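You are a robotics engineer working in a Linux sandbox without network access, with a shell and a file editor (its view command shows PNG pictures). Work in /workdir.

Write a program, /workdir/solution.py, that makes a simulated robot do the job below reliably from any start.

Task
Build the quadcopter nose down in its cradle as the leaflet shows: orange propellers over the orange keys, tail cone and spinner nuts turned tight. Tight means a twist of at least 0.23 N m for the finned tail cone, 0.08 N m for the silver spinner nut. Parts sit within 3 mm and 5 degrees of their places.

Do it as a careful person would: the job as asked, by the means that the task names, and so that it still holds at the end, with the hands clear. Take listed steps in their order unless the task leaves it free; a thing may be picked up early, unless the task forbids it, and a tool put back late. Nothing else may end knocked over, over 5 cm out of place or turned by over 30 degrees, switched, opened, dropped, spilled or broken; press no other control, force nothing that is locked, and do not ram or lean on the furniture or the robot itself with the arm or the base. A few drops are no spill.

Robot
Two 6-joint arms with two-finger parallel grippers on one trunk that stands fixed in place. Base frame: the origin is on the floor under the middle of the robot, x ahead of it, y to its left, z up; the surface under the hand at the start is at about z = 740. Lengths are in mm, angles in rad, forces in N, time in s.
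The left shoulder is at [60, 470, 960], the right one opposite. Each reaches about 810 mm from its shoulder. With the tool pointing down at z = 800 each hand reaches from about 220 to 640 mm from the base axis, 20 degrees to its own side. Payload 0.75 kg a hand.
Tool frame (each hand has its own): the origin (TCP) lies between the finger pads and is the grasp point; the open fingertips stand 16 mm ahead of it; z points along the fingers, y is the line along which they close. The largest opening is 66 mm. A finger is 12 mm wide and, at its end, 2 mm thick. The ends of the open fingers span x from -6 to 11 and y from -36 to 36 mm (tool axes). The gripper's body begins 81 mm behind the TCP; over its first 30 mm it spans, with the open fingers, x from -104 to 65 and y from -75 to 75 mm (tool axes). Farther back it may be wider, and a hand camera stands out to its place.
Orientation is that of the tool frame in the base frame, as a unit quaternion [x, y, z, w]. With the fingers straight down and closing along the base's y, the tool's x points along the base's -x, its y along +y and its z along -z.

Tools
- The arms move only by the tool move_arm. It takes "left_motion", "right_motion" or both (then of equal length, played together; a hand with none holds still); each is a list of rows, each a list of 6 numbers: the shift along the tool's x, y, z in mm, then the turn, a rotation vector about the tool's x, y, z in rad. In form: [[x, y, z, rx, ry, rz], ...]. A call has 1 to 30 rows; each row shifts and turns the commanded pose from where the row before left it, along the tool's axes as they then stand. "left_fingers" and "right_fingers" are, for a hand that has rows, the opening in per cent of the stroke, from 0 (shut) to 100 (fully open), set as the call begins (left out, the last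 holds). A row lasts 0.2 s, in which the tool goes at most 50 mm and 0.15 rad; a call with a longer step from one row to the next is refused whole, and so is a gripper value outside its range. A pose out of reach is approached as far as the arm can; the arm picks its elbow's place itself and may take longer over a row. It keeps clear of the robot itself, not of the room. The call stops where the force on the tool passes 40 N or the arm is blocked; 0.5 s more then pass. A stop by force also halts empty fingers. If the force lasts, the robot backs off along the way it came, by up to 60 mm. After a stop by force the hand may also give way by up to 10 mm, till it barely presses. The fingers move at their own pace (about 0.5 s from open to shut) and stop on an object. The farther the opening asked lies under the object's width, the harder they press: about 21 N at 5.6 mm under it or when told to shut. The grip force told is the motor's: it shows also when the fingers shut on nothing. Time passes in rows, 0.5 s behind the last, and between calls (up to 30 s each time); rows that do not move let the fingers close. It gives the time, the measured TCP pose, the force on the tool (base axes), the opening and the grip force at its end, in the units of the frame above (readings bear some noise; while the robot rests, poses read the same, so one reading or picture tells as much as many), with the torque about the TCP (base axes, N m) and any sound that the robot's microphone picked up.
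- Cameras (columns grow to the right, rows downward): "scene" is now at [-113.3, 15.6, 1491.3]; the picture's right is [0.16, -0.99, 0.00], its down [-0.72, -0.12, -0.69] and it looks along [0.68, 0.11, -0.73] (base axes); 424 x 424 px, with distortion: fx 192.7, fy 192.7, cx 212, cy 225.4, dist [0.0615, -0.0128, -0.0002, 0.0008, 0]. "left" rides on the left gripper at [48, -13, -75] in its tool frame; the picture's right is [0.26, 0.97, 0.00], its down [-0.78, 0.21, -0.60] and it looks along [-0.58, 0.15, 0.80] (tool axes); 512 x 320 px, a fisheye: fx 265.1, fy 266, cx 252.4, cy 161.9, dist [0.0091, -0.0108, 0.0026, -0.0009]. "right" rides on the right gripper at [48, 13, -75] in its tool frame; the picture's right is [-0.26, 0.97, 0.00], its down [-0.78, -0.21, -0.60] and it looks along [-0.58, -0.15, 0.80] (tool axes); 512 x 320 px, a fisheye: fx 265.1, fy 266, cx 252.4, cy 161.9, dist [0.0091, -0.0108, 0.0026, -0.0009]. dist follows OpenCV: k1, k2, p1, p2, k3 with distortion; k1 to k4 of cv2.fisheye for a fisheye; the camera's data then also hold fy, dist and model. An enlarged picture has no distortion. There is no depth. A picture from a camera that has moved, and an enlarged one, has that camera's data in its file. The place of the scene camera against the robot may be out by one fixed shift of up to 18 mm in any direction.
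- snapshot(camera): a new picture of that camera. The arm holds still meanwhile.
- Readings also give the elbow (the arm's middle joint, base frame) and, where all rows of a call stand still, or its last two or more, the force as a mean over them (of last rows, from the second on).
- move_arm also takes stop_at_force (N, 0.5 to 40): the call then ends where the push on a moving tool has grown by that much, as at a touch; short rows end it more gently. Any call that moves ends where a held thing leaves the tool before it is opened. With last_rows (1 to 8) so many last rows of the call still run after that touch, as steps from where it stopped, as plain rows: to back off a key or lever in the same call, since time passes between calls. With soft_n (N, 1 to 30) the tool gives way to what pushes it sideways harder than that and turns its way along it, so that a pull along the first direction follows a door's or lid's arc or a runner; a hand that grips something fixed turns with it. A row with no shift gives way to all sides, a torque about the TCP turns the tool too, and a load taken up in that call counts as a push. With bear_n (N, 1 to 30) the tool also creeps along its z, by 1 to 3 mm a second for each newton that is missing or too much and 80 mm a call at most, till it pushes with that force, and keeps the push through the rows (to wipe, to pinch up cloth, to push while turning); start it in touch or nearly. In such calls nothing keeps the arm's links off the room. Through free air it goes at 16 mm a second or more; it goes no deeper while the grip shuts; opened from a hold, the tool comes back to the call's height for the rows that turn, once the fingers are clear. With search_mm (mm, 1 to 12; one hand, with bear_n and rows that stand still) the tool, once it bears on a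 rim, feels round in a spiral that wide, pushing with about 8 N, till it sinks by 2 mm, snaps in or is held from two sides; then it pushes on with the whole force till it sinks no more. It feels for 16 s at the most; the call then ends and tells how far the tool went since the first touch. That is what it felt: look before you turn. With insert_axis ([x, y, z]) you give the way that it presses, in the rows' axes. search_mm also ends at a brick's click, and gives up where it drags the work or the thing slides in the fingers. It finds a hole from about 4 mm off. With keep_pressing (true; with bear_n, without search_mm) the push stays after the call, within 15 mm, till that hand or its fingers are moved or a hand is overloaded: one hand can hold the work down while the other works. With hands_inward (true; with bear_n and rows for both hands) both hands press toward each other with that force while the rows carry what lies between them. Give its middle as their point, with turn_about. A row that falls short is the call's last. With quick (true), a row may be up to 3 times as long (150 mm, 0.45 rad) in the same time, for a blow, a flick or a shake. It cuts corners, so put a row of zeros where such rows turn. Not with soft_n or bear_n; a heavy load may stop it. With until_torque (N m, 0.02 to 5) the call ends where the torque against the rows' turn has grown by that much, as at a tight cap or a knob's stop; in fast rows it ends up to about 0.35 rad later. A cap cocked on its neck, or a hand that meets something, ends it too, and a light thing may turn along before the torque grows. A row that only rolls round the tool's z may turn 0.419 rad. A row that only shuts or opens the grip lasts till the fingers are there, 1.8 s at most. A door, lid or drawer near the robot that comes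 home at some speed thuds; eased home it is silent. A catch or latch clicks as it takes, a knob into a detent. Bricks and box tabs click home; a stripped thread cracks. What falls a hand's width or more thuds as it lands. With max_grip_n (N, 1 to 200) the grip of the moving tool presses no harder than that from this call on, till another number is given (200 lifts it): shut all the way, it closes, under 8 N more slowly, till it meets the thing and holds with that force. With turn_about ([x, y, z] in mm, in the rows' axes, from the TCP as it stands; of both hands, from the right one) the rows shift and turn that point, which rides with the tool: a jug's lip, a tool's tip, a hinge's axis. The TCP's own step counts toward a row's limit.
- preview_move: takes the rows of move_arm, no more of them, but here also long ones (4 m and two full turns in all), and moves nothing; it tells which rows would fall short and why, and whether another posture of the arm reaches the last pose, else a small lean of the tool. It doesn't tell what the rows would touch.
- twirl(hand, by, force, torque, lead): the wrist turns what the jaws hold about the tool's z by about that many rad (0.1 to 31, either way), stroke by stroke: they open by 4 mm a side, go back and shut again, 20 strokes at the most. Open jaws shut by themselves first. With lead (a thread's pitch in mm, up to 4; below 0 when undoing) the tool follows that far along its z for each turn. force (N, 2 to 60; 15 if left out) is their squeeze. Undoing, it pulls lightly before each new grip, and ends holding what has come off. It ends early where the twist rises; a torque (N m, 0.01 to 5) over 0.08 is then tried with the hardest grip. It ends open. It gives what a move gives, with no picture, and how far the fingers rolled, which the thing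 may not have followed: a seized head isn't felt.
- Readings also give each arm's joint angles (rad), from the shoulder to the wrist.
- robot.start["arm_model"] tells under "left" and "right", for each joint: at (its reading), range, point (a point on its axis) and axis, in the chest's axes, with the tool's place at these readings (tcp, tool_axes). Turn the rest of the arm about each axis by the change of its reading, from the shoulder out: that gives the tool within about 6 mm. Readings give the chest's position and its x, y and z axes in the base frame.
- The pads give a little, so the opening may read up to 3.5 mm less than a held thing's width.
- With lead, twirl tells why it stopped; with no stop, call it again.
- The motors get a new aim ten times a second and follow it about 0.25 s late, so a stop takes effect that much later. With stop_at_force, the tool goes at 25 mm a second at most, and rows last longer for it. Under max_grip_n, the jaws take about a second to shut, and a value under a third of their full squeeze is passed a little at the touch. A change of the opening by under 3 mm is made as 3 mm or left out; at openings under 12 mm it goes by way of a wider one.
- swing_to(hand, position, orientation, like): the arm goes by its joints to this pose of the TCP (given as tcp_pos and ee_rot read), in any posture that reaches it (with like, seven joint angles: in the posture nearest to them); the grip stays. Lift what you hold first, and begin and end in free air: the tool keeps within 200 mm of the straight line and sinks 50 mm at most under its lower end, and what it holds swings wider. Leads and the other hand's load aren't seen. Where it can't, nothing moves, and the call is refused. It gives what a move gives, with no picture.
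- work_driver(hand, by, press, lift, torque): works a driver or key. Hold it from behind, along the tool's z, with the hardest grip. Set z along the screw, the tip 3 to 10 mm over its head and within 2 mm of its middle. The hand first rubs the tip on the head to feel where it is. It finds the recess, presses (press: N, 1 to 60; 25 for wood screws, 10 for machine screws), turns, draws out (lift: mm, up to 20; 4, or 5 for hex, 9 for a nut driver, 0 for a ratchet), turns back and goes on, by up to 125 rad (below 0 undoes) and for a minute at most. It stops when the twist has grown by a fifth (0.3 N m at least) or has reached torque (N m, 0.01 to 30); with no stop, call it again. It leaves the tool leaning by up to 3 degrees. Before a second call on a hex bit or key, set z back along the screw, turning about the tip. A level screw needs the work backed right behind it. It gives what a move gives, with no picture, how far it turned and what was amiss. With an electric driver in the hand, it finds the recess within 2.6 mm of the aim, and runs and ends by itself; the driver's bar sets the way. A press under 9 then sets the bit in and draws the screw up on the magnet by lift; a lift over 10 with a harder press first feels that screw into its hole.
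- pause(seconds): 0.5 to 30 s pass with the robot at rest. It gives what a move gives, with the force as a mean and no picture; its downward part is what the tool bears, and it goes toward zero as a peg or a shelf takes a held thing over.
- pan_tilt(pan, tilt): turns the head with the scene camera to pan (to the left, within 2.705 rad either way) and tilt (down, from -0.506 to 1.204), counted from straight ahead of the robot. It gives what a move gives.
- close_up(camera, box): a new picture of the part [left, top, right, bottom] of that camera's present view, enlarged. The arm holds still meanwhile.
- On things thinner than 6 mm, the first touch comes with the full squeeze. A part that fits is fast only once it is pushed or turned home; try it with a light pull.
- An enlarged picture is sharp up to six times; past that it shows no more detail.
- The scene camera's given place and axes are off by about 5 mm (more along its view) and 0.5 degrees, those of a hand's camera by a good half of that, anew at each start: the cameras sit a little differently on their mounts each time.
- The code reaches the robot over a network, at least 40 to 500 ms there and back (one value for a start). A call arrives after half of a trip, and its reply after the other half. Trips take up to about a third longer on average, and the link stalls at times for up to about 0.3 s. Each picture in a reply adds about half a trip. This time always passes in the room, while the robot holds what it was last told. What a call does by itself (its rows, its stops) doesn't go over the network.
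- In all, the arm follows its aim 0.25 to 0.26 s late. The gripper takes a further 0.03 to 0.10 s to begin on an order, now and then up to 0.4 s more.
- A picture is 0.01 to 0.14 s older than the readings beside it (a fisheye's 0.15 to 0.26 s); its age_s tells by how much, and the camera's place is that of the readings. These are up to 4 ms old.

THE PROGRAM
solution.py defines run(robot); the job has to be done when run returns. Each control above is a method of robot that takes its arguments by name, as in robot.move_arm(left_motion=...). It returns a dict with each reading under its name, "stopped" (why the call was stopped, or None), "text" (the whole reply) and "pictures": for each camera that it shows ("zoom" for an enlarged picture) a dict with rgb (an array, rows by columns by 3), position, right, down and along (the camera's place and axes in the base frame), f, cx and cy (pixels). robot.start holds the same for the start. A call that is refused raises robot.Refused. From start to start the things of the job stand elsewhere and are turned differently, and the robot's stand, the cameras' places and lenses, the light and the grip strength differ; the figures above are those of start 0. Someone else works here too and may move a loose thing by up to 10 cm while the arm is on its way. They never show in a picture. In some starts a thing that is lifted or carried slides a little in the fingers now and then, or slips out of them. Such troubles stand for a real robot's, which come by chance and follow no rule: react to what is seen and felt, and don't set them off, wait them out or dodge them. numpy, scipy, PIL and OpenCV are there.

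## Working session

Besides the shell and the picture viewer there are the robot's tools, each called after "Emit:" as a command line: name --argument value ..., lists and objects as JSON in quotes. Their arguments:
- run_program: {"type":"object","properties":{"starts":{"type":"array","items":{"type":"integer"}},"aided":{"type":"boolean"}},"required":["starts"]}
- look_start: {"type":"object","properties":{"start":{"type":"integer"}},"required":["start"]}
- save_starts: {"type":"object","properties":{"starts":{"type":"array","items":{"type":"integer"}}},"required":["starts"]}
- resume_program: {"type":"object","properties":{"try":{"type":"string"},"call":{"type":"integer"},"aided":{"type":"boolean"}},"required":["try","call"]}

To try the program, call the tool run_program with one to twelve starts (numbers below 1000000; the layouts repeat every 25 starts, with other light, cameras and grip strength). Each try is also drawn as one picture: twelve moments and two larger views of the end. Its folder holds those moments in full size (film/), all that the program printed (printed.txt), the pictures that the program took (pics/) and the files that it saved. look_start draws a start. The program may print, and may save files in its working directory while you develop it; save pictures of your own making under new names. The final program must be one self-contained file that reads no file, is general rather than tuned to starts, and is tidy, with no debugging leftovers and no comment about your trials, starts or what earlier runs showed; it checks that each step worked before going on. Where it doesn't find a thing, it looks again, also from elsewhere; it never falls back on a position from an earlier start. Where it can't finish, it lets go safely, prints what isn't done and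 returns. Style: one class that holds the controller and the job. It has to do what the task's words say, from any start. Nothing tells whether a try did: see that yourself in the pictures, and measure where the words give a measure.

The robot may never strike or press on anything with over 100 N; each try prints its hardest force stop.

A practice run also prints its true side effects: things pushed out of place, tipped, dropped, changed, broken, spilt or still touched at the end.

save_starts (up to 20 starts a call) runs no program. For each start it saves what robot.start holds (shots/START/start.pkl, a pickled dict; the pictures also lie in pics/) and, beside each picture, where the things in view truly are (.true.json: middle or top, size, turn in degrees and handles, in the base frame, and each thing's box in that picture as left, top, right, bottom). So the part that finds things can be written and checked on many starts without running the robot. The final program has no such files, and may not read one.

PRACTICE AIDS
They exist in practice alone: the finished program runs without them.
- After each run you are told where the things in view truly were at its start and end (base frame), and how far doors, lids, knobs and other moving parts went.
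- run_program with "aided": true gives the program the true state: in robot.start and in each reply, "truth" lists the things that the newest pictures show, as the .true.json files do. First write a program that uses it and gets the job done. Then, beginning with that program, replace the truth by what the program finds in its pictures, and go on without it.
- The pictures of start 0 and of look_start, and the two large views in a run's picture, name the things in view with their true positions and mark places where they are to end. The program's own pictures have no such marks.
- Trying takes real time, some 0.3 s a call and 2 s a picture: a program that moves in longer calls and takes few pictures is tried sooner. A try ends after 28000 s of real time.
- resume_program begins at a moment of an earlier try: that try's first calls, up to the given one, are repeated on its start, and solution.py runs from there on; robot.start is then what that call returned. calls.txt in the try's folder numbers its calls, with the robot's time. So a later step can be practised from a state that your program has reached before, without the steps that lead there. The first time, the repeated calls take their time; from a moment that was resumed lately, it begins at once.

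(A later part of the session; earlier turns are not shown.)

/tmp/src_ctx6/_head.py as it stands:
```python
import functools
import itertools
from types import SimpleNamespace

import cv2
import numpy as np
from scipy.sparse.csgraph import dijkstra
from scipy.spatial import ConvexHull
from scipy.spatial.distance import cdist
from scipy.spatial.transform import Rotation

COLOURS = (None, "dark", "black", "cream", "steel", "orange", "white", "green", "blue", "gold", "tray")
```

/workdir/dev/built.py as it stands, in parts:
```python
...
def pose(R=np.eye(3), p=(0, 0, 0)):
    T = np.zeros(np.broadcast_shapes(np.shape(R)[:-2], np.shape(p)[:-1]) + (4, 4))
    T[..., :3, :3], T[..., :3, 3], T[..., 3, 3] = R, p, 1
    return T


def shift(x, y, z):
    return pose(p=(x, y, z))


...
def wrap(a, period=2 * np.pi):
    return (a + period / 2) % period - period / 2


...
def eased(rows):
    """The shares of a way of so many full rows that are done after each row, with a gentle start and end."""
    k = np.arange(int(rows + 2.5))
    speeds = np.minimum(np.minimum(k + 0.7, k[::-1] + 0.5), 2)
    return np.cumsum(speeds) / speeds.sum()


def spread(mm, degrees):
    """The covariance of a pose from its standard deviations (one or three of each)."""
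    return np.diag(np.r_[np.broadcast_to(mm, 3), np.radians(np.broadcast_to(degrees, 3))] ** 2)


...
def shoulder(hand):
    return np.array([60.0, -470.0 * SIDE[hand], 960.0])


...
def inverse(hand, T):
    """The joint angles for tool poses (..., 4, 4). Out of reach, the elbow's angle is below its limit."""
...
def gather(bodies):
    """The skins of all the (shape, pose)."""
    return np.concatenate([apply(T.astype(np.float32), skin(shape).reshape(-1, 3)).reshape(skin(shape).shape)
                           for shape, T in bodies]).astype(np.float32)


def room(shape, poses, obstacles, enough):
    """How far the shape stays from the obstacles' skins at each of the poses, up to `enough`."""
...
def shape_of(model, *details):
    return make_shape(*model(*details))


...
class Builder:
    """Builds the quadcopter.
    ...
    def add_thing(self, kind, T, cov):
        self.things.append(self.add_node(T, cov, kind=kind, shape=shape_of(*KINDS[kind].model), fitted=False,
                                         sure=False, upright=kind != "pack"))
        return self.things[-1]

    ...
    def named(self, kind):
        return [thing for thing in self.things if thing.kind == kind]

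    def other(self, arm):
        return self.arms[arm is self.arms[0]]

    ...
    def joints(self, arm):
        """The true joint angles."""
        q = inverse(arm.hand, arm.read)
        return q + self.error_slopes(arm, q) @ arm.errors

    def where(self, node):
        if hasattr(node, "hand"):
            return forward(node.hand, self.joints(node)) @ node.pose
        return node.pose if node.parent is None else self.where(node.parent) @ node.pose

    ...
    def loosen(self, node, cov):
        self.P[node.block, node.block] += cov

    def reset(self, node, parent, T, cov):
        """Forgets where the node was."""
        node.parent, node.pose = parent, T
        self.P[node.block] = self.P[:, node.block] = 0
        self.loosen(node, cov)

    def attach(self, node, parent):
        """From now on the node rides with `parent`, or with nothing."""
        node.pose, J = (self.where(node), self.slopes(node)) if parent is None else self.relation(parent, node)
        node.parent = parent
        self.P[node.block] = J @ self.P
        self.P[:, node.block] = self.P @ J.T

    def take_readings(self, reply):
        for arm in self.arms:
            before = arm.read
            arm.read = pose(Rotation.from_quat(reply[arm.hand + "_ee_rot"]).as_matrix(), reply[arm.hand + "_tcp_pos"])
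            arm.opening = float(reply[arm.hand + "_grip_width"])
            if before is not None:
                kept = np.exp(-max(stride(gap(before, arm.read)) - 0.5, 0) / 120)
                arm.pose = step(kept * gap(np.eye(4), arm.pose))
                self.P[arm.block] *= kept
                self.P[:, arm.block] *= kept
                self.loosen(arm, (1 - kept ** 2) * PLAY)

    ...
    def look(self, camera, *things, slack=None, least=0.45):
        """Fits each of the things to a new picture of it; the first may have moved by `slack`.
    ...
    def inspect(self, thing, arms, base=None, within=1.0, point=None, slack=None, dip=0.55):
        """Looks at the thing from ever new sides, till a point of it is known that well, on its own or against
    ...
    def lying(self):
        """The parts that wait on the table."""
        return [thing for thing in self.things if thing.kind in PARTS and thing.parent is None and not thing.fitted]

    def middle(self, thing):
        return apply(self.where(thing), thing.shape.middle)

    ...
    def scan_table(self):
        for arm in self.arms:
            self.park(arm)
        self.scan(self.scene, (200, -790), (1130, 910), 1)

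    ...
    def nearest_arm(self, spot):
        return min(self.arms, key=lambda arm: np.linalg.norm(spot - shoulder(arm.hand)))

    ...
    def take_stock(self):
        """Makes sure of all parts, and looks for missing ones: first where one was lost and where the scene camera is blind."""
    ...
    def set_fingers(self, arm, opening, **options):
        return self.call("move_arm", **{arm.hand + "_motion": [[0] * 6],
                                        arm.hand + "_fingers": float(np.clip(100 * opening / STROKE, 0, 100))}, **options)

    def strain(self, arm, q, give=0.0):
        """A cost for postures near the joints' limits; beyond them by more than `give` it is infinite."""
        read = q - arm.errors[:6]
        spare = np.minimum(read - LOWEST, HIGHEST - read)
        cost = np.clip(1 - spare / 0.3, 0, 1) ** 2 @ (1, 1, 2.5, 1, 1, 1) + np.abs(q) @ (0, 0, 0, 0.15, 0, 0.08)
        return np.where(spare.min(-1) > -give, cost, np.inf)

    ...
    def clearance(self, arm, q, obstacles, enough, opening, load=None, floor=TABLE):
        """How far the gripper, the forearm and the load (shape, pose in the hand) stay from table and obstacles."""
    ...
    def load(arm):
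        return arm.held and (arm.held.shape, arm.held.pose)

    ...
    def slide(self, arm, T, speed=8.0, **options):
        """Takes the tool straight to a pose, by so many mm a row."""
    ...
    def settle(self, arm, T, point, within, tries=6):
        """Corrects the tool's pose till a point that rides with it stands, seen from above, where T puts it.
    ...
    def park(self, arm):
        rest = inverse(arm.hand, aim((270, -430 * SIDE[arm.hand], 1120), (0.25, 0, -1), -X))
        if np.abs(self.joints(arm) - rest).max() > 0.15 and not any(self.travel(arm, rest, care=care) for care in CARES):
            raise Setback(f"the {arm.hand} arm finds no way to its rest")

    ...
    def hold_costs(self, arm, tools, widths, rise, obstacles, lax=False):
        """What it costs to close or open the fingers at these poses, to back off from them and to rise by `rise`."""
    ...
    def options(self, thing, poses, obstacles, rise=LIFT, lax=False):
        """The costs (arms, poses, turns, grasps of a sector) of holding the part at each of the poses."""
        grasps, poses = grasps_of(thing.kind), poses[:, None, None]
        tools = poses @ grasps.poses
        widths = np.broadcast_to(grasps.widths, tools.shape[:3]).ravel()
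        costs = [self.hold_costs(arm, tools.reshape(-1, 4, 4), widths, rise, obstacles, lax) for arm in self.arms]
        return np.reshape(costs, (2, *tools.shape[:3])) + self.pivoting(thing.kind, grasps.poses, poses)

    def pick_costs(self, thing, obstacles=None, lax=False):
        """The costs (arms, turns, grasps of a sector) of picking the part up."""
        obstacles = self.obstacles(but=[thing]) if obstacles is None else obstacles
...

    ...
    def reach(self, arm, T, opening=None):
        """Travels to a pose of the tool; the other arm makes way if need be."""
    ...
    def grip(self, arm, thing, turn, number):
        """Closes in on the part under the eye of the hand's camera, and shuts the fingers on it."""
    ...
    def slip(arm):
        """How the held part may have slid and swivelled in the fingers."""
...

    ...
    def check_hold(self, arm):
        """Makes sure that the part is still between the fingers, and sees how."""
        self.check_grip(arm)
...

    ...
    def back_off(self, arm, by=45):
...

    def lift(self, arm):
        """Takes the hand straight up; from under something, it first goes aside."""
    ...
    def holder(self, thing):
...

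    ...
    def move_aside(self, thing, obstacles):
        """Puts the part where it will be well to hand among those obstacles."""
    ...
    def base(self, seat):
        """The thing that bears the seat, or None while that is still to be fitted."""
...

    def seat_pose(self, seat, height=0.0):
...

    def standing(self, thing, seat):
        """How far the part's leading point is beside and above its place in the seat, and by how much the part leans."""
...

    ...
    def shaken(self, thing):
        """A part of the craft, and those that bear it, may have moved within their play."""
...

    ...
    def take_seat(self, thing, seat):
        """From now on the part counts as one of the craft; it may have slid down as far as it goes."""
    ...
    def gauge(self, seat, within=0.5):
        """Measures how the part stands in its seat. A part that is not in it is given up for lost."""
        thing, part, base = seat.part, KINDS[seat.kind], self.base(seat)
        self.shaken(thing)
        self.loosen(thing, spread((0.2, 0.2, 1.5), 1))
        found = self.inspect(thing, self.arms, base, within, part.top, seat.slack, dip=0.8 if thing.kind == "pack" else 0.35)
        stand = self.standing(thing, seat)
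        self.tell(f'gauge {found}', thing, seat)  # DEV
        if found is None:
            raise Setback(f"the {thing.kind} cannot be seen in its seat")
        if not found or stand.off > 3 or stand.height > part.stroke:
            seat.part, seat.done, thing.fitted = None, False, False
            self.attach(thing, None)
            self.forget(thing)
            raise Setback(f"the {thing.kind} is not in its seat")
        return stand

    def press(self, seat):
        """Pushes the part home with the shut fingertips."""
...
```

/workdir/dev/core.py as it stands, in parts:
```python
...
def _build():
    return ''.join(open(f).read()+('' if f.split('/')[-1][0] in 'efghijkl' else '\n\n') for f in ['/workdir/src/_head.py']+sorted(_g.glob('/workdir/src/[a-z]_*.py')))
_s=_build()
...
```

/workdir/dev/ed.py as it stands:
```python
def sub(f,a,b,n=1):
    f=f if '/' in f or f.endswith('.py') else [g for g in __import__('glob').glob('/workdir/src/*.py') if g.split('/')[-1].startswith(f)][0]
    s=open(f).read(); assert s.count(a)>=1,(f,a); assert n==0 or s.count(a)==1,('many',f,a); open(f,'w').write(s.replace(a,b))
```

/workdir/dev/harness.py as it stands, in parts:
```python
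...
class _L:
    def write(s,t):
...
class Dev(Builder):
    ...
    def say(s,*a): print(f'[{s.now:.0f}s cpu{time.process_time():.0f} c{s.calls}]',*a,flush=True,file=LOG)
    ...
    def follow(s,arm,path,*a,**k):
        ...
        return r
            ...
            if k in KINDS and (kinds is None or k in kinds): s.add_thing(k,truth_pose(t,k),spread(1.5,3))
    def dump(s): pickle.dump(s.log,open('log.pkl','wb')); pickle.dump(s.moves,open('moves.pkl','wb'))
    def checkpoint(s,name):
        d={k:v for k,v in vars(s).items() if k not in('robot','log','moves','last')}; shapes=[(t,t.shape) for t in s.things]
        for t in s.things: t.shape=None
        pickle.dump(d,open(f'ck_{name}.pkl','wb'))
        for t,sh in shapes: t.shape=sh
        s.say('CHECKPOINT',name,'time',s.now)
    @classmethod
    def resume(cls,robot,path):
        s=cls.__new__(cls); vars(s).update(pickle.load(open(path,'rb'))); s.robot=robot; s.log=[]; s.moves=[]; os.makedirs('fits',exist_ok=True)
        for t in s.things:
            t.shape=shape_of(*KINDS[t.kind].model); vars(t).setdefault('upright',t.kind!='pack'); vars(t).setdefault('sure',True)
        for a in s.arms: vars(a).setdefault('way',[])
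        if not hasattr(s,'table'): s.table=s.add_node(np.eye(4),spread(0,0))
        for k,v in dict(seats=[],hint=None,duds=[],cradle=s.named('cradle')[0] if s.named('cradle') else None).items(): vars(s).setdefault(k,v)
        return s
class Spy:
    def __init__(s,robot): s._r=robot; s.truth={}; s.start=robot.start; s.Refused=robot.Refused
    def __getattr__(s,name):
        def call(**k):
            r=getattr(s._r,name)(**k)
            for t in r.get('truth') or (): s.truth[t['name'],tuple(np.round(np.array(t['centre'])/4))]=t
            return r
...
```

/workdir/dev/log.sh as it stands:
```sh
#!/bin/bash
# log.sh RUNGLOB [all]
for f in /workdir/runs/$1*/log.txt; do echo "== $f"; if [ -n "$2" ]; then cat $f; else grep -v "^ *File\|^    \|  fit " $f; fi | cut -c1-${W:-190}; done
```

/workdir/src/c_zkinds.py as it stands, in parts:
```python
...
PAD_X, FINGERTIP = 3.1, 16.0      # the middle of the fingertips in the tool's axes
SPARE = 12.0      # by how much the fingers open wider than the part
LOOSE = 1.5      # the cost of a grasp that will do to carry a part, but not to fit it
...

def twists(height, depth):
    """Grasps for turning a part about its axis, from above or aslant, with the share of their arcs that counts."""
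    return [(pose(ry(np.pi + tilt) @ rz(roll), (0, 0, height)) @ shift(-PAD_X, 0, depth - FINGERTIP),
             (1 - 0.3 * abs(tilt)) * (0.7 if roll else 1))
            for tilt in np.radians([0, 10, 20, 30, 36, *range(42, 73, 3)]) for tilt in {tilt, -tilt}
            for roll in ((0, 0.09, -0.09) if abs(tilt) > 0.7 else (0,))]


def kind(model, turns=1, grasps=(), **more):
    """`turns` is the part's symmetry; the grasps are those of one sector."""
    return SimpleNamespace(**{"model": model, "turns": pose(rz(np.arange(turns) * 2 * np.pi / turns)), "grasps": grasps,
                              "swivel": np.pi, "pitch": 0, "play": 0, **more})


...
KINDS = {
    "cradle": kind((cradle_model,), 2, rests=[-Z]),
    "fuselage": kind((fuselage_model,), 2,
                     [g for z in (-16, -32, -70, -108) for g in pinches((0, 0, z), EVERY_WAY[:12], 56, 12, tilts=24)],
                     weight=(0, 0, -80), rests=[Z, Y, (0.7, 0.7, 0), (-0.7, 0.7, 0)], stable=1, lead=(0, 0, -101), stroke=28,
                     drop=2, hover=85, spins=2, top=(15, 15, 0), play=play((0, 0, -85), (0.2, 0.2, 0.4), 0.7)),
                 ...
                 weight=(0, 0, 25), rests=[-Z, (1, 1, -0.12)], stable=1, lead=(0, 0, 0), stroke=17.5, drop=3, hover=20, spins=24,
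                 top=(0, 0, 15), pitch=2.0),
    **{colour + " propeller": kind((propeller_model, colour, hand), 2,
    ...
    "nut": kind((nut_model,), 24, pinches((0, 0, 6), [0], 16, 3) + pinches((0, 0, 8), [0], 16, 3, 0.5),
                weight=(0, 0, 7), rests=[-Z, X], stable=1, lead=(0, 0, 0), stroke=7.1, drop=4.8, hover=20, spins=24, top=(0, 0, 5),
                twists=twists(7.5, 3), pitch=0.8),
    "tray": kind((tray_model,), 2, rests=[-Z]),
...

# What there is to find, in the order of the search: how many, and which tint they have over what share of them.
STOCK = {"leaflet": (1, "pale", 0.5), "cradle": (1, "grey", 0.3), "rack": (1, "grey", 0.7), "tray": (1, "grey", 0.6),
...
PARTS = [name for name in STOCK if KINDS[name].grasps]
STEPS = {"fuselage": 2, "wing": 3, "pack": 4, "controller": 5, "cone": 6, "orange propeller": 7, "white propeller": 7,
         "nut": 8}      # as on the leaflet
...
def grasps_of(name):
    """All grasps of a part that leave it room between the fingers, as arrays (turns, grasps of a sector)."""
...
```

```bash
cd /workdir
cat > src/k_screw.py <<'EOF'

    # ---- turning

    def swing(self, arm, T, grasp, start, end, wait=0, **options):
        """Swings a grasp round the axis of T from one heading to another, after `wait` rows for the fingers."""
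        headings = start + (end - start) * np.r_[np.zeros(wait), eased(abs(end - start) / 0.12)]
        path = inverse(arm.hand, T @ pose(rz(headings)) @ grasp @ inv(arm.pose))
        if (np.isinf(self.strain(arm, path, GIVE + 0.03)).any()
                or np.abs(np.diff(path, axis=0, prepend=[self.joints(arm)])).max() > 1):
            raise Setback(f"the {arm.hand} arm does not reach")
        self.follow(arm, path, **options)

    def first_turn(self, arm, seat):
        """Starts the held part on its thread."""
        self.park(self.other(arm))
        T, headings = self.seat_pose(seat), np.arange(0, -0.75, -0.1)
        grasp = inv(T) @ self.where(arm)
        costs = self.hold_costs(arm, T @ pose(rz(headings)) @ grasp, round(arm.grip_width), 0, self.obstacles(but=[arm.held]), True)
        end = headings[np.isfinite(np.maximum.accumulate(costs[1:])).sum()]
        self.swing(arm, T @ shift(0, 0, end * KINDS[seat.kind].pitch / (2 * np.pi) - 0.7), grasp, 0, end, free=False)

    def twist_cone(self, seat):
        """Grips the cone between its fins and turns it on. Tells whether it stayed behind the hand, as a tight one does."""
        thing, grasps, lead = seat.part, grasps_of("cone"), KINDS["cone"].pitch / (2 * np.pi)
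        wanted, angles = max(self.standing(thing, seat).height / lead, 0) + 0.35, np.arange(16) * 0.13
        angles = angles[angles < wanted + 0.13]
        costs = np.maximum.accumulate(self.options(thing, self.where(thing) @ pose(rz(-angles)), self.obstacles(but=[thing]), 0,
                                                   self.setbacks > 1), axis=1) + np.where(grasps.costs < LOOSE, grasps.costs, np.inf)
        worth = (5 * angles - 20 * (angles < 0.2))[:, None, None] - costs - self.rng.uniform(0, 0.3 * self.setbacks, costs.shape)
        if np.isinf(worth.max()):
            raise Setback("no hand can turn the cone")
        side, last, turn, number = np.unravel_index(worth.argmax(), worth.shape)
        arm, angle, behind = self.arms[side], 0, 0
        self.park(self.other(arm))
        self.grip(arm, thing, turn, number)
        self.shaken(thing)
        self.look(arm.camera, thing, self.base(seat))
        T, before = self.seat_pose(seat), self.where(thing)
        grasp = inv(T) @ self.where(arm)
        while angle < angles[last] and behind < 0.06:
            by = min(max(wanted - 0.7 - angle, 0.05), angles[last] - angle + 0.01)
            self.swing(arm, T @ shift(0, 0, -lead * min(angle + by, wanted - 0.35)), grasp, -angle, -angle - by, free=False)
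            angle += by
            thing.pose = thing.pose @ pose(rz(-by), (0, 0, -lead * by))
            self.loosen(thing, spread(0.3, (0.3, 0.3, 2 + 10 * by)))
            self.shaken(self.base(seat))
            if not self.look(arm.camera, thing, slack=spread(1, (1, 1, 10))):
                break
            behind = wrap(angle + gap(before, self.where(thing))[5])
            self.say(f'   twist {57.3 * angle:.1f} behind {57.3 * behind:.1f}', self.last[arm.hand + '_wrist_torque'], arm.opening)  # DEV
        self.set_fingers(arm, STROKE)
        self.back_off(arm)
        return behind >= 0.06

    def screw_cone(self, seat):
        stand = self.gauge(seat, 0.3)
        for _ in range(10):
            if stand.height > KINDS["cone"].drop + 1.5:
                self.press(seat)
            elif self.twist_cone(seat) and self.gauge(seat, 0.3).height < 1:
                return
            stand = self.gauge(seat, 0.3)
        raise Setback("the cone does not get tight")

    def best_arc(self, seat):
        """The hand, the grasp and the range of headings that turn a nut best in one stroke, and a heading in that range
        at which the hand can come and go."""
        T, best, pace = self.seat_pose(seat, 1), SimpleNamespace(worth=0), np.radians(2.5)
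        obstacles = self.obstacles(but=[seat.part, *(each.part for each in self.seats if each.on is seat.on)])
        runs = (np.arange(144)[:, None] + np.arange(64)) % 144
        for (grasp, share), arm in itertools.product(NUT_GRASPS, self.arms):
            q, backed = inverse(arm.hand, T @ pose(rz(pace * np.arange(144))) @ grasp @ pose(p=[[0 * Z], [-28 * Z]]))
            ease = (np.isfinite(self.strain(arm, q)) * (np.abs(q - np.roll(q, 1, 0)).max(1) < 0.2) * share
                    * np.interp(q[:, 2] - arm.errors[2], (LOWEST[2], 0.65), (0.3, 1)) * self.rng.uniform(0.8 ** self.setbacks, 1))
            if (np.minimum.accumulate(ease[runs], 1) * np.arange(64)).max() <= best.worth:
                continue
            ease[ease > 0] *= np.interp(self.clearance(arm, q[ease > 0], obstacles, 8, NUT_OPENING),
                                        (0.3, 0.5, 2.5, 8), (0, 0.12, 0.35, 1))
            i, gates = (ease > 0) & np.isfinite(self.strain(arm, backed)), np.full(144, -np.inf)
            spare = self.clearance(arm, backed[i], obstacles, 14, NUT_OPENING)
            gates[i] = np.where(spare > 1, spare - 3 * self.strain(arm, backed[i]), -np.inf)
            worth = np.minimum.accumulate(ease[runs], 1) * np.arange(64) * np.isfinite(np.maximum.accumulate(gates[runs], 1))
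            first, length = np.unravel_index(worth.argmax(), worth.shape)
            if worth.max() > best.worth:
                best = SimpleNamespace(worth=worth.max(), arm=arm, grasp=grasp, end=pace * first, start=pace * (first + length),
                                       gate=pace * (first + gates[runs[first, :length + 1]].argmax()))
        if not best.worth:
            raise Setback("no hand can turn the nut")
        return best

    def twist_nut(self, seat, height, goal):
        """Strokes that would take the nut from one height above its seat to another; near the seat they are short."""
        arc, nut, wing, lead = self.best_arc(seat), seat.part, self.base(seat), KINDS["nut"].pitch / (2 * np.pi)
        arm, grasp, heading = arc.arm, arc.grasp, arc.gate
        self.say('arc', arm.hand, grasp[:3, 2], np.degrees([arc.start, arc.end, arc.gate]), height, goal)  # DEV

        def axis(by=0.0):
            return self.seat_pose(seat, max(height, 0) + by)

        self.park(self.other(arm))
        self.reach(arm, axis() @ pose(rz(heading)) @ grasp @ shift(0, 0, -28), NUT_OPENING)
        self.look(arm.camera, wing, nut)
        self.slide(arm, axis() @ pose(rz(heading)) @ grasp)
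        for count in itertools.count():
            length = min(arc.start - arc.end, max((height - 0.9) / lead, 0.5))
            start = np.clip(arc.gate + length / 2, arc.end + length, arc.start)
            self.swing(arm, axis(), grasp, heading, start if height > goal else arc.gate, 2, opening=NUT_OPENING)
            if height <= goal:
                return self.back_off(arm, 28)
            if count % 3 == 0:
                self.reset(nut, wing, seat.pose @ shift(0, 0, max(height, 0)), spread((0.2, 0.2, 0.7), (1, 1, 0.1)))
                self.shaken(wing)
                if self.look(arm.camera, wing, nut) is False:
                    raise Setback("the motor is not seen under the nut")
            self.settle(arm, axis() @ pose(rz(start)) @ grasp, (PAD_X, 0, 13), 1.6, 3)
            heading = start - length
            self.swing(arm, axis(-1), grasp, start, heading, 3, opening=0, free=False)
            self.say(f'   stroke {height:.2f}', gap(axis(-1) @ pose(rz(heading)) @ grasp, self.where(arm))[:3], arm.opening, self.last[arm.hand + '_wrist_torque'], self.spied('nut', self.middle(nut)))  # DEV
            if not 11.5 < arm.opening < 18:
                raise Setback("the fingers missed the nut")
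            height -= lead * (length - 0.03)

    def screw_nut(self, seat):
        """Runs the nut down, and then turns on till it is seen to have stayed on its seat while the fingers slid round it."""
        height = self.gauge(seat, 0.3).height
        for _ in range(6):
            goal = 1.0 if height > 1.6 else min(height, 0) - 0.8
            self.twist_nut(seat, height, goal)
            height = self.gauge(seat, 0.25).height
            if goal < 0 and goal + 0.45 < height < 0.6:
                return
        raise Setback("the nut does not get tight")

    def spied(self, *details):   # DEV
        pass   # DEV
EOF
cat > src/l_job.py <<'EOF'

    # ---- the job

    def add_seat(self, kind, on, T):
        self.seats.append(SimpleNamespace(number=len(self.seats), kind=kind, on=on, pose=T, part=None, done=False))
        return self.seats[-1]

    def lay_out(self):
        """The seats of all parts, each on the one that bears it. The fuselage's keys lie along its x."""
        body = self.add_seat("fuselage", None, shift(0, 0, 184.3))
        for k in range(4):
            wing = self.add_seat("wing", body, pose(rz(k * np.pi / 2)) @ shift(105.1, 0, 0))
            self.add_seat("white propeller" if k % 2 else "orange propeller", wing, shift(0, 0, 18.1))
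            self.add_seat("nut", wing, shift(0, 0, 24.9))
        for kind, z in (("pack", -70), ("controller", -8), ("cone", 0)):
            self.add_seat(kind, body, shift(0, 0, z))

    def next_seat(self):
        """In the leaflet's order; within a step the farthest first, while nothing stands before it."""
        def rank(seat):
            spot = self.seat_pose(seat)[:3, 3]
            return STEPS[seat.kind], seat.part is None, -np.linalg.norm(spot - shoulder(self.nearest_arm(spot).hand))

        return min((seat for seat in self.seats if not seat.done), key=rank, default=None)

    def ghost(self, seat):
        return shape_of(*KINDS[seat.kind].model), self.seat_pose(seat)

    def prospects(self, thing, *seats):
        """The obstacles among which the part will lie when its step has come and those seats are taken, too."""
        step_number = STEPS[thing.kind]
        return self.obstacles(but=[thing, *(each for each in self.lying() if STEPS[each.kind] < step_number)],
                              ghosts=[self.ghost(seat) for seat in self.seats
                                      if seat.part is None and (STEPS[seat.kind] < step_number or seat in seats)])

    def choose(self, seat):
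        """The part for the seat: the one in hand, else the one that the growing craft would bar most."""
        parts = [thing for thing in self.named(seat.kind) if not thing.fitted]
        if not parts:
            raise Setback(f"no {seat.kind} is found")
        for thing in filter(self.holder, parts):
            return thing
        costs = np.array([self.pick_costs(thing, lax=True).min() for thing in parts])
        if np.isinf(costs.min()):
            return self.uncover(parts, seat)
        if seat.kind == "wing":
            wings = [each for each in self.seats if each.kind == "wing"]
            later = np.array([self.pick_costs(thing, self.prospects(thing, *wings)).min() for thing in parts])
            costs -= 2 * (later - costs.clip(0, 20)).clip(0, 5)
        return parts[(costs + self.rng.uniform(0, 0.1 + 1.5 * self.setbacks, len(parts))).argmin()]

    def uncover(self, parts, seat):
        """Moves away a neighbour that keeps the hands from one of the parts, and gives that part."""
        for thing, neighbour in sorted(itertools.product(parts, self.lying()),
                                       key=lambda pair: np.linalg.norm(self.middle(pair[0]) - self.middle(pair[1])))[:10]:
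            if (neighbour is not thing and np.isfinite(self.pick_costs(neighbour, lax=True).min())
                    and np.isfinite(self.pick_costs(thing, self.obstacles(but=[thing, neighbour]), True).min())):
                self.move_aside(neighbour, self.prospects(neighbour, seat))
                return thing
        return self.rng.choice(parts)

    def clear_site(self, seat, chosen):
        """Moves away the parts that lie in the seat's way, or that no hand would get at under the craft."""
        shape, T = self.ghost(seat)
        for thing in self.lying():
            if thing is not chosen and thing.moves < 3:
                obstacles = self.prospects(thing, seat)
                later = self.pick_costs(thing, obstacles).min()
                in_way = room(shape, T[None], gather([(thing.shape, self.where(thing))]), 8)[0] < 8
                if in_way or later > 4 and later > self.pick_costs(thing, lax=True).min() + 2.5:
                    thing.moves += 1
                    self.move_aside(thing, obstacles)

    def install(self, seat):
        for arm in self.arms:
            if arm.held and (arm.held.kind != seat.kind or seat.part):
                self.move_aside(arm.held, self.prospects(arm.held, seat))
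        if seat.part is None:
            thing = self.choose(seat)
            if STEPS[seat.kind] <= STEPS["wing"] and not self.holder(thing):
                self.clear_site(seat, thing)
            self.fit(thing, seat)
        {"cone": self.screw_cone, "nut": self.screw_nut}.get(seat.kind, self.secure)(seat)
        seat.done = True

    def forget(self, thing):
        """Gives a part up for lost; it will be sought, first where it was."""
        self.hint = self.middle(thing)
        self.attach(thing, None)
        self.things.remove(thing)

    def note_loss(self, arm):
        """The hand has lost its part. If that was over its seat, it may be in it."""
        thing, seat = arm.held, self.next_seat()
        arm.held = None
        if seat and seat.kind == thing.kind and seat.part is None:
            stand = self.standing(thing, seat)
            if stand.off < 8 and stand.height < KINDS[seat.kind].stroke + KINDS[seat.kind].hover + 10:
                return self.take_seat(thing, seat)
        self.forget(thing)

    def withdraw(self, arm):
        """Takes the hand out of whatever it was doing."""
        arm.way = []
        if arm.held and arm.opening < arm.grip_width - 3:
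            self.note_loss(arm)
        if arm.held is None and arm.squeeze > 5:
            self.set_fingers(arm, min(arm.opening + SPARE, STROKE))
        for _ in range(3 if arm.held else 1):
            if self.clearance(arm, self.joints(arm)[None], self.obstacles(arm), 8, arm.opening, self.load(arm)) < 8:
                with contextlib.suppress(Setback):
                    self.lift(arm) if arm.held else self.back_off(arm, 30)

    def recover(self):
        """After a setback: clears the hands, and makes sure anew of where everything is."""
        arms = sorted(self.arms, key=lambda arm: arm.held is not None)
        for arm in arms:
            self.withdraw(arm)
        for arm in arms:
            self.park(arm)
        for arm in arms:
            if arm.held and self.check_hold(arm) is False and not self.look(arm.camera, arm.held, slack=9 * self.slip(arm)):
                if not self.look(self.scene, arm.held, slack=9 * self.slip(arm)) and arm.grip_width < 6:
                    self.note_loss(arm)
        for thing in self.lying():
            if self.look(self.scene, thing, slack=spread(3, 6)) is False:
                thing.sure = False
        if any(map(self.missing, PARTS)):
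            self.scan_table()
        self.take_stock()

    def look_over(self):
        """Sees that the parts on the outside are still in their seats; the others are to be done again."""
        for arm in self.arms:
            self.park(arm)
        for seat in self.seats:
            if seat.kind not in ("pack", "controller"):
                self.shaken(seat.part)
                if self.look(self.scene, seat.part) is False:
                    seat.done = self.gauge(seat).height < 2.5

    def attempt(self, task):
        """Does a task, anew after setbacks."""
        for self.setbacks in range(10):
            try:
                if self.setbacks and self.seats:
                    self.recover()
                return task()
            except (Setback, self.robot.Refused, ValueError) as error:
                print(f"Setback: {error}.")
                self.troubled(error)  # DEV
        raise Setback("too many setbacks in a row")

    def troubled(self, error):   # DEV
        pass   # DEV

    def advance(self):
        if seat := self.next_seat():
            self.say('SEAT', seat.number, seat.kind, self.seat_pose(seat)[:3, 3])  # DEV
            self.install(seat)
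        if self.next_seat() is None:
            self.look_over()

    def leave(self):
        """Puts down what the hands hold, and takes them clear."""
        for _, arm in itertools.product(range(3), self.arms):
            with contextlib.suppress(Setback, self.robot.Refused, ValueError):
                self.withdraw(arm)
                if arm.held:
                    self.move_aside(arm.held, self.obstacles(but=[arm.held]))
                self.park(arm)

    def build(self):
        try:
            self.attempt(self.get_ready)
            self.lay_out()
            for _ in range(3 * len(self.seats)):
                if self.next_seat():
                    self.attempt(self.advance)
        except Setback as error:
            print(f"Giving up: {error}.")
        self.leave()
        undone = [seat.kind for seat in self.seats if not seat.done] if self.seats else ["the whole craft"]
        print(f"Not done: {', '.join(undone)}." if undone else "The quadcopter is built.")


def run(robot):
    Builder(robot).build()
EOF
python - <<'EOF'
import sys; sys.path.insert(0,'dev')
from ed import sub
sub('src/_head.py','import functools\n','import contextlib\nimport functools\n')
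sub('e_est','''sure=False, upright=kind != "pack"))''','''sure=False, upright=kind != "pack", moves=0))''')
sub('e_est','''            arm.opening = float(reply[arm.hand + "_grip_width"])
''','''            arm.opening, arm.squeeze = float(reply[arm.hand + "_grip_width"]), float(reply[arm.hand + "_gripper_force"])
''')
s=open('src/c_zkinds.py').read()
a=s.index('def twists('); b=s.index('def kind(')
s=s[:a]+s[b:]
s=s.replace(''', top=(0, 0, 5),
                twists=twists(7.5, 3), pitch=0.8),''',''', top=(0, 0, 5),
                pitch=0.8),''').replace('top=(0, 0, 15), pitch=2.0','top=(0, 0, 55), pitch=12')
s=s.replace('''# What there is to find,''','''# Grasps for turning a nut, from above or aslant, with the share of their arcs that counts.
NUT_GRASPS = [(pose(ry(np.pi + tilt) @ rz(roll), (0, 0, 7.5)) @ shift(-PAD_X, 0, 3 - FINGERTIP), (1 - 0.3 * abs(tilt)) * (0.7 if roll else 1))
              for tilt in np.radians([0, 10, 20, 30, 36, *range(42, 73, 3)]) for tilt in {tilt, -tilt}
              for roll in ((0, 0.09, -0.09) if abs(tilt) > 0.7 else (0,))]
NUT_OPENING = 24.0

# What there is to find,''')
open('src/c_zkinds.py','w').write(s)
sub('j_build','''        found = self.inspect(thing, self.arms, base, within, part.top, seat.slack, dip=0.8 if thing.kind == "pack" else 0.35)
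''','''        for slack in (seat.slack, spread(7, 15)):
            if found := self.inspect(thing, self.arms, base, within, part.top, slack, dip=0.8 if thing.kind == "pack" else 0.35):
                break
''')
sub('j_build','''            seat.part, seat.done, thing.fitted = None, False, False
            self.attach(thing, None)
            self.forget(thing)
''','''            seat.part, seat.done, thing.fitted = None, False, False
            self.attach(thing, None) if found else self.forget(thing)
''')
sub('j_build','A part that is not in it is given up for lost.','One that is not in it counts as loose again.')
sub('dev/harness.py',"vars(t).setdefault('sure',True)","vars(t).setdefault('sure',True); vars(t).setdefault('moves',0)")
sub('dev/harness.py',"    def dump(s):",'''    def spied(s,kind,spot):
        L=[t for t in getattr(s.robot,'latest',()) if kind in t['name'] and np.linalg.norm(np.array(t['centre'])-spot)<30]
        return [(t['centre'],t['yaw']) for t in L]
    def troubled(s,error):
        s.say('SETBACK',repr(error),' < '.join(f'{f.name}:{f.lineno}' for f in traceback.extract_tb(error.__traceback__)[:0:-1])); s.ntr=getattr(s,'ntr',0)+1; s.checkpoint(f't{s.ntr}')
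        if s.ntr>getattr(s,'patience',25) or s.setbacks>=getattr(s,'in_row',9): raise KeyError('stop')
    def install(s,seat):
        super().install(seat); s.checkpoint(f's{sum(x.done for x in s.seats)}')
    def dump(s):''')
sub('dev/harness.py',"            for t in r.get('truth') or ():","            s.latest=r.get('truth') or getattr(s,'_l',()); s._l=s.latest\n            for t in r.get('truth') or ():")
sub('dev/harness.py',"s._r=robot; s.truth={};","s._r=robot; s.truth={}; s.latest=s._l=();")
sub('dev/harness.py',"s.say('CHECKPOINT',name,'time',s.now)","s.say('CHECKPOINT',name)")
EOF
cat > solution.py <<'EOF'
import sys; sys.path.insert(0,'/workdir/dev')
from harness import *
@guarded
def run(robot,box):
    b=Dev(robot); box.append(b); b.in_row=3; b.build()
EOF
python -c "
import sys; sys.path.insert(0,'dev')
from harness import *"
```

```text
(no output)
```

Emit:
run_program --starts '[0,1]' --aided true

```text
start 0: the program ran to its end; ended at 2889 s after 1850 calls; force stops 0; side effects: none; picture: runs/044_start0/film.png
truly, at the start (base frame, mm): keyed fuselage middle [483.0, -61.0, 832.0], turned -90.0 degrees; green slim pack middle [548.0, 71.0, 770.0], turned 57.0 degrees; round controller middle [372.0, 56.0, 753.0], turned -172.0 degrees; motor wing middle [306.0, 296.0, 775.0], turned -82.0 degrees; orange propeller middle [353.0, -62.0, 761.0], turned -70.0 degrees; motor wing middle [594.0, 470.0, 777.0], turned 45.0 degrees; white propeller middle [354.0, -169.0, 761.0], turned -70.0 degrees; motor wing middle [513.0, 271.0, 775.0], turned -178.0 degrees; orange propeller middle [403.0, -62.0, 761.0], turned -70.0 degrees; motor wing middle [542.0, 173.0, 775.0], turned 101.0 degrees; white propeller middle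 [404.0, -169.0, 761.0], turned -70.0 degrees; finned tail cone middle [676.0, -133.0, 775.0], turned -110.0 degrees; silver spinner nut middle [599.0, -335.0, 749.0], turned -121.0 degrees; silver spinner nut middle [319.0, 125.0, 749.0], turned -112.0 degrees; silver spinner nut middle [400.0, -314.0, 749.0], turned 31.0 degrees; silver spinner nut middle [413.0, -254.0, 755.0], turned -63.0 degrees
truly, at the end (base frame, mm): keyed fuselage middle [440.0, 150.0, 838.0], turned 89.0 degrees; green slim pack middle [439.0, 149.0, 885.0], turned -90.0 degrees; round controller middle [438.0, 149.0, 929.0], turned 90.0 degrees; motor wing middle [437.0, 80.0, 914.0], turned -91.0 degrees; orange propeller middle [436.0, 44.0, 944.0], turned -43.0 degrees; motor wing middle [439.0, 219.0, 915.0], turned 89.0 degrees; white propeller middle [543.0, 149.0, 947.0], turned -47.0 degrees; motor wing middle [508.0, 149.0, 916.0], turned -1.0 degrees; orange propeller middle [438.0, 254.0, 945.0], turned -49.0 degrees; motor wing middle [369.0, 150.0, 913.0], turned 179.0 degrees; white propeller middle [332.0, 150.0, 942.0], turned -105.0 degrees; finned tail cone middle [437.0, 149.0, 959.0], turned 0.0 degrees; silver spinner nut middle [436.0, 43.0, 956.0], turned -81.0 degrees; silver spinner nut middle [332.0, 150.0, 955.0], turned -118.0 degrees; silver spinner nut middle [438.0, 255.0, 958.0], turned 113.0 degrees; silver spinner nut middle [543.0, 148.0, 959.0], turned 40.0 degrees
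Setback: the left arm was stopped: stopped in row 15 (left hand): the held thing left the tool; the commanded pose is now the measured one.
The quadcopter is built.

start 1: the program ran to its end; ended at 3417 s after 2022 calls; force stops 0; side effects: none; picture: runs/044_start1/film.png
truly, at the start (base frame, mm): keyed fuselage middle [568.0, -332.0, 832.0], turned -94.0 degrees; green slim pack middle [383.0, -587.0, 770.0], turned -148.0 degrees; round controller middle [580.0, -590.0, 753.0], turned 48.0 degrees; motor wing middle [367.0, 22.0, 775.0], turned 76.0 degrees; orange propeller middle [438.0, -324.0, 761.0], turned -74.0 degrees; motor wing middle [331.0, -151.0, 775.0], turned -20.0 degrees; white propeller middle [431.0, -430.0, 761.0], turned -74.0 degrees; motor wing middle [560.0, 165.0, 785.0], turned 141.0 degrees; orange propeller middle [488.0, -327.0, 761.0], turned -74.0 degrees; motor wing middle [678.0, 236.0, 775.0], turned -164.0 degrees; white propeller middle [481.0, -433.0, 761.0], turned -74.0 degrees; finned tail cone middle [706.0, -463.0, 775.0], turned 178.0 degrees; silver spinner nut middle [422.0, -238.0, 749.0], turned 122.0 degrees; silver spinner nut middle [343.0, -291.0, 755.0], turned -14.0 degrees; silver spinner nut middle [376.0, -232.0, 749.0], turned -62.0 degrees; wing holder middle [421.0, 231.0, 755.0], turned -95.0 degrees
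truly, at the end (base frame, mm): keyed fuselage middle [490.0, -100.0, 838.0], turned -90.0 degrees; green slim pack middle [491.0, -100.0, 884.0], turned 179.0 degrees; round controller middle [490.0, -100.0, 929.0], turned -1.0 degrees; motor wing middle [491.0, -31.0, 914.0], turned 90.0 degrees; orange propeller middle [491.0, 5.0, 944.0], turned -136.0 degrees; motor wing middle [560.0, -101.0, 914.0], turned 0.0 degrees; white propeller middle [385.0, -100.0, 944.0], turned 45.0 degrees; motor wing middle [490.0, -170.0, 914.0], turned -90.0 degrees; orange propeller middle [489.0, -205.0, 944.0], turned 35.0 degrees; motor wing middle [421.0, -100.0, 914.0], turned 180.0 degrees; white propeller middle [595.0, -101.0, 944.0], turned -120.0 degrees; finned tail cone middle [490.0, -100.0, 959.0], turned 90.0 degrees; silver spinner nut middle [384.0, -99.0, 957.0], turned 127.0 degrees; silver spinner nut middle [489.0, -206.0, 957.0], turned -38.0 degrees; silver spinner nut middle [596.0, -101.0, 957.0], turned 120.0 degrees; silver spinner nut middle [491.0, 6.0, 957.0], turned -102.0 degrees
Setback: the right arm was stopped: stopped in row 9 (right hand): the held thing left the tool; the commanded pose is now the measured one.
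The quadcopter is built.
```

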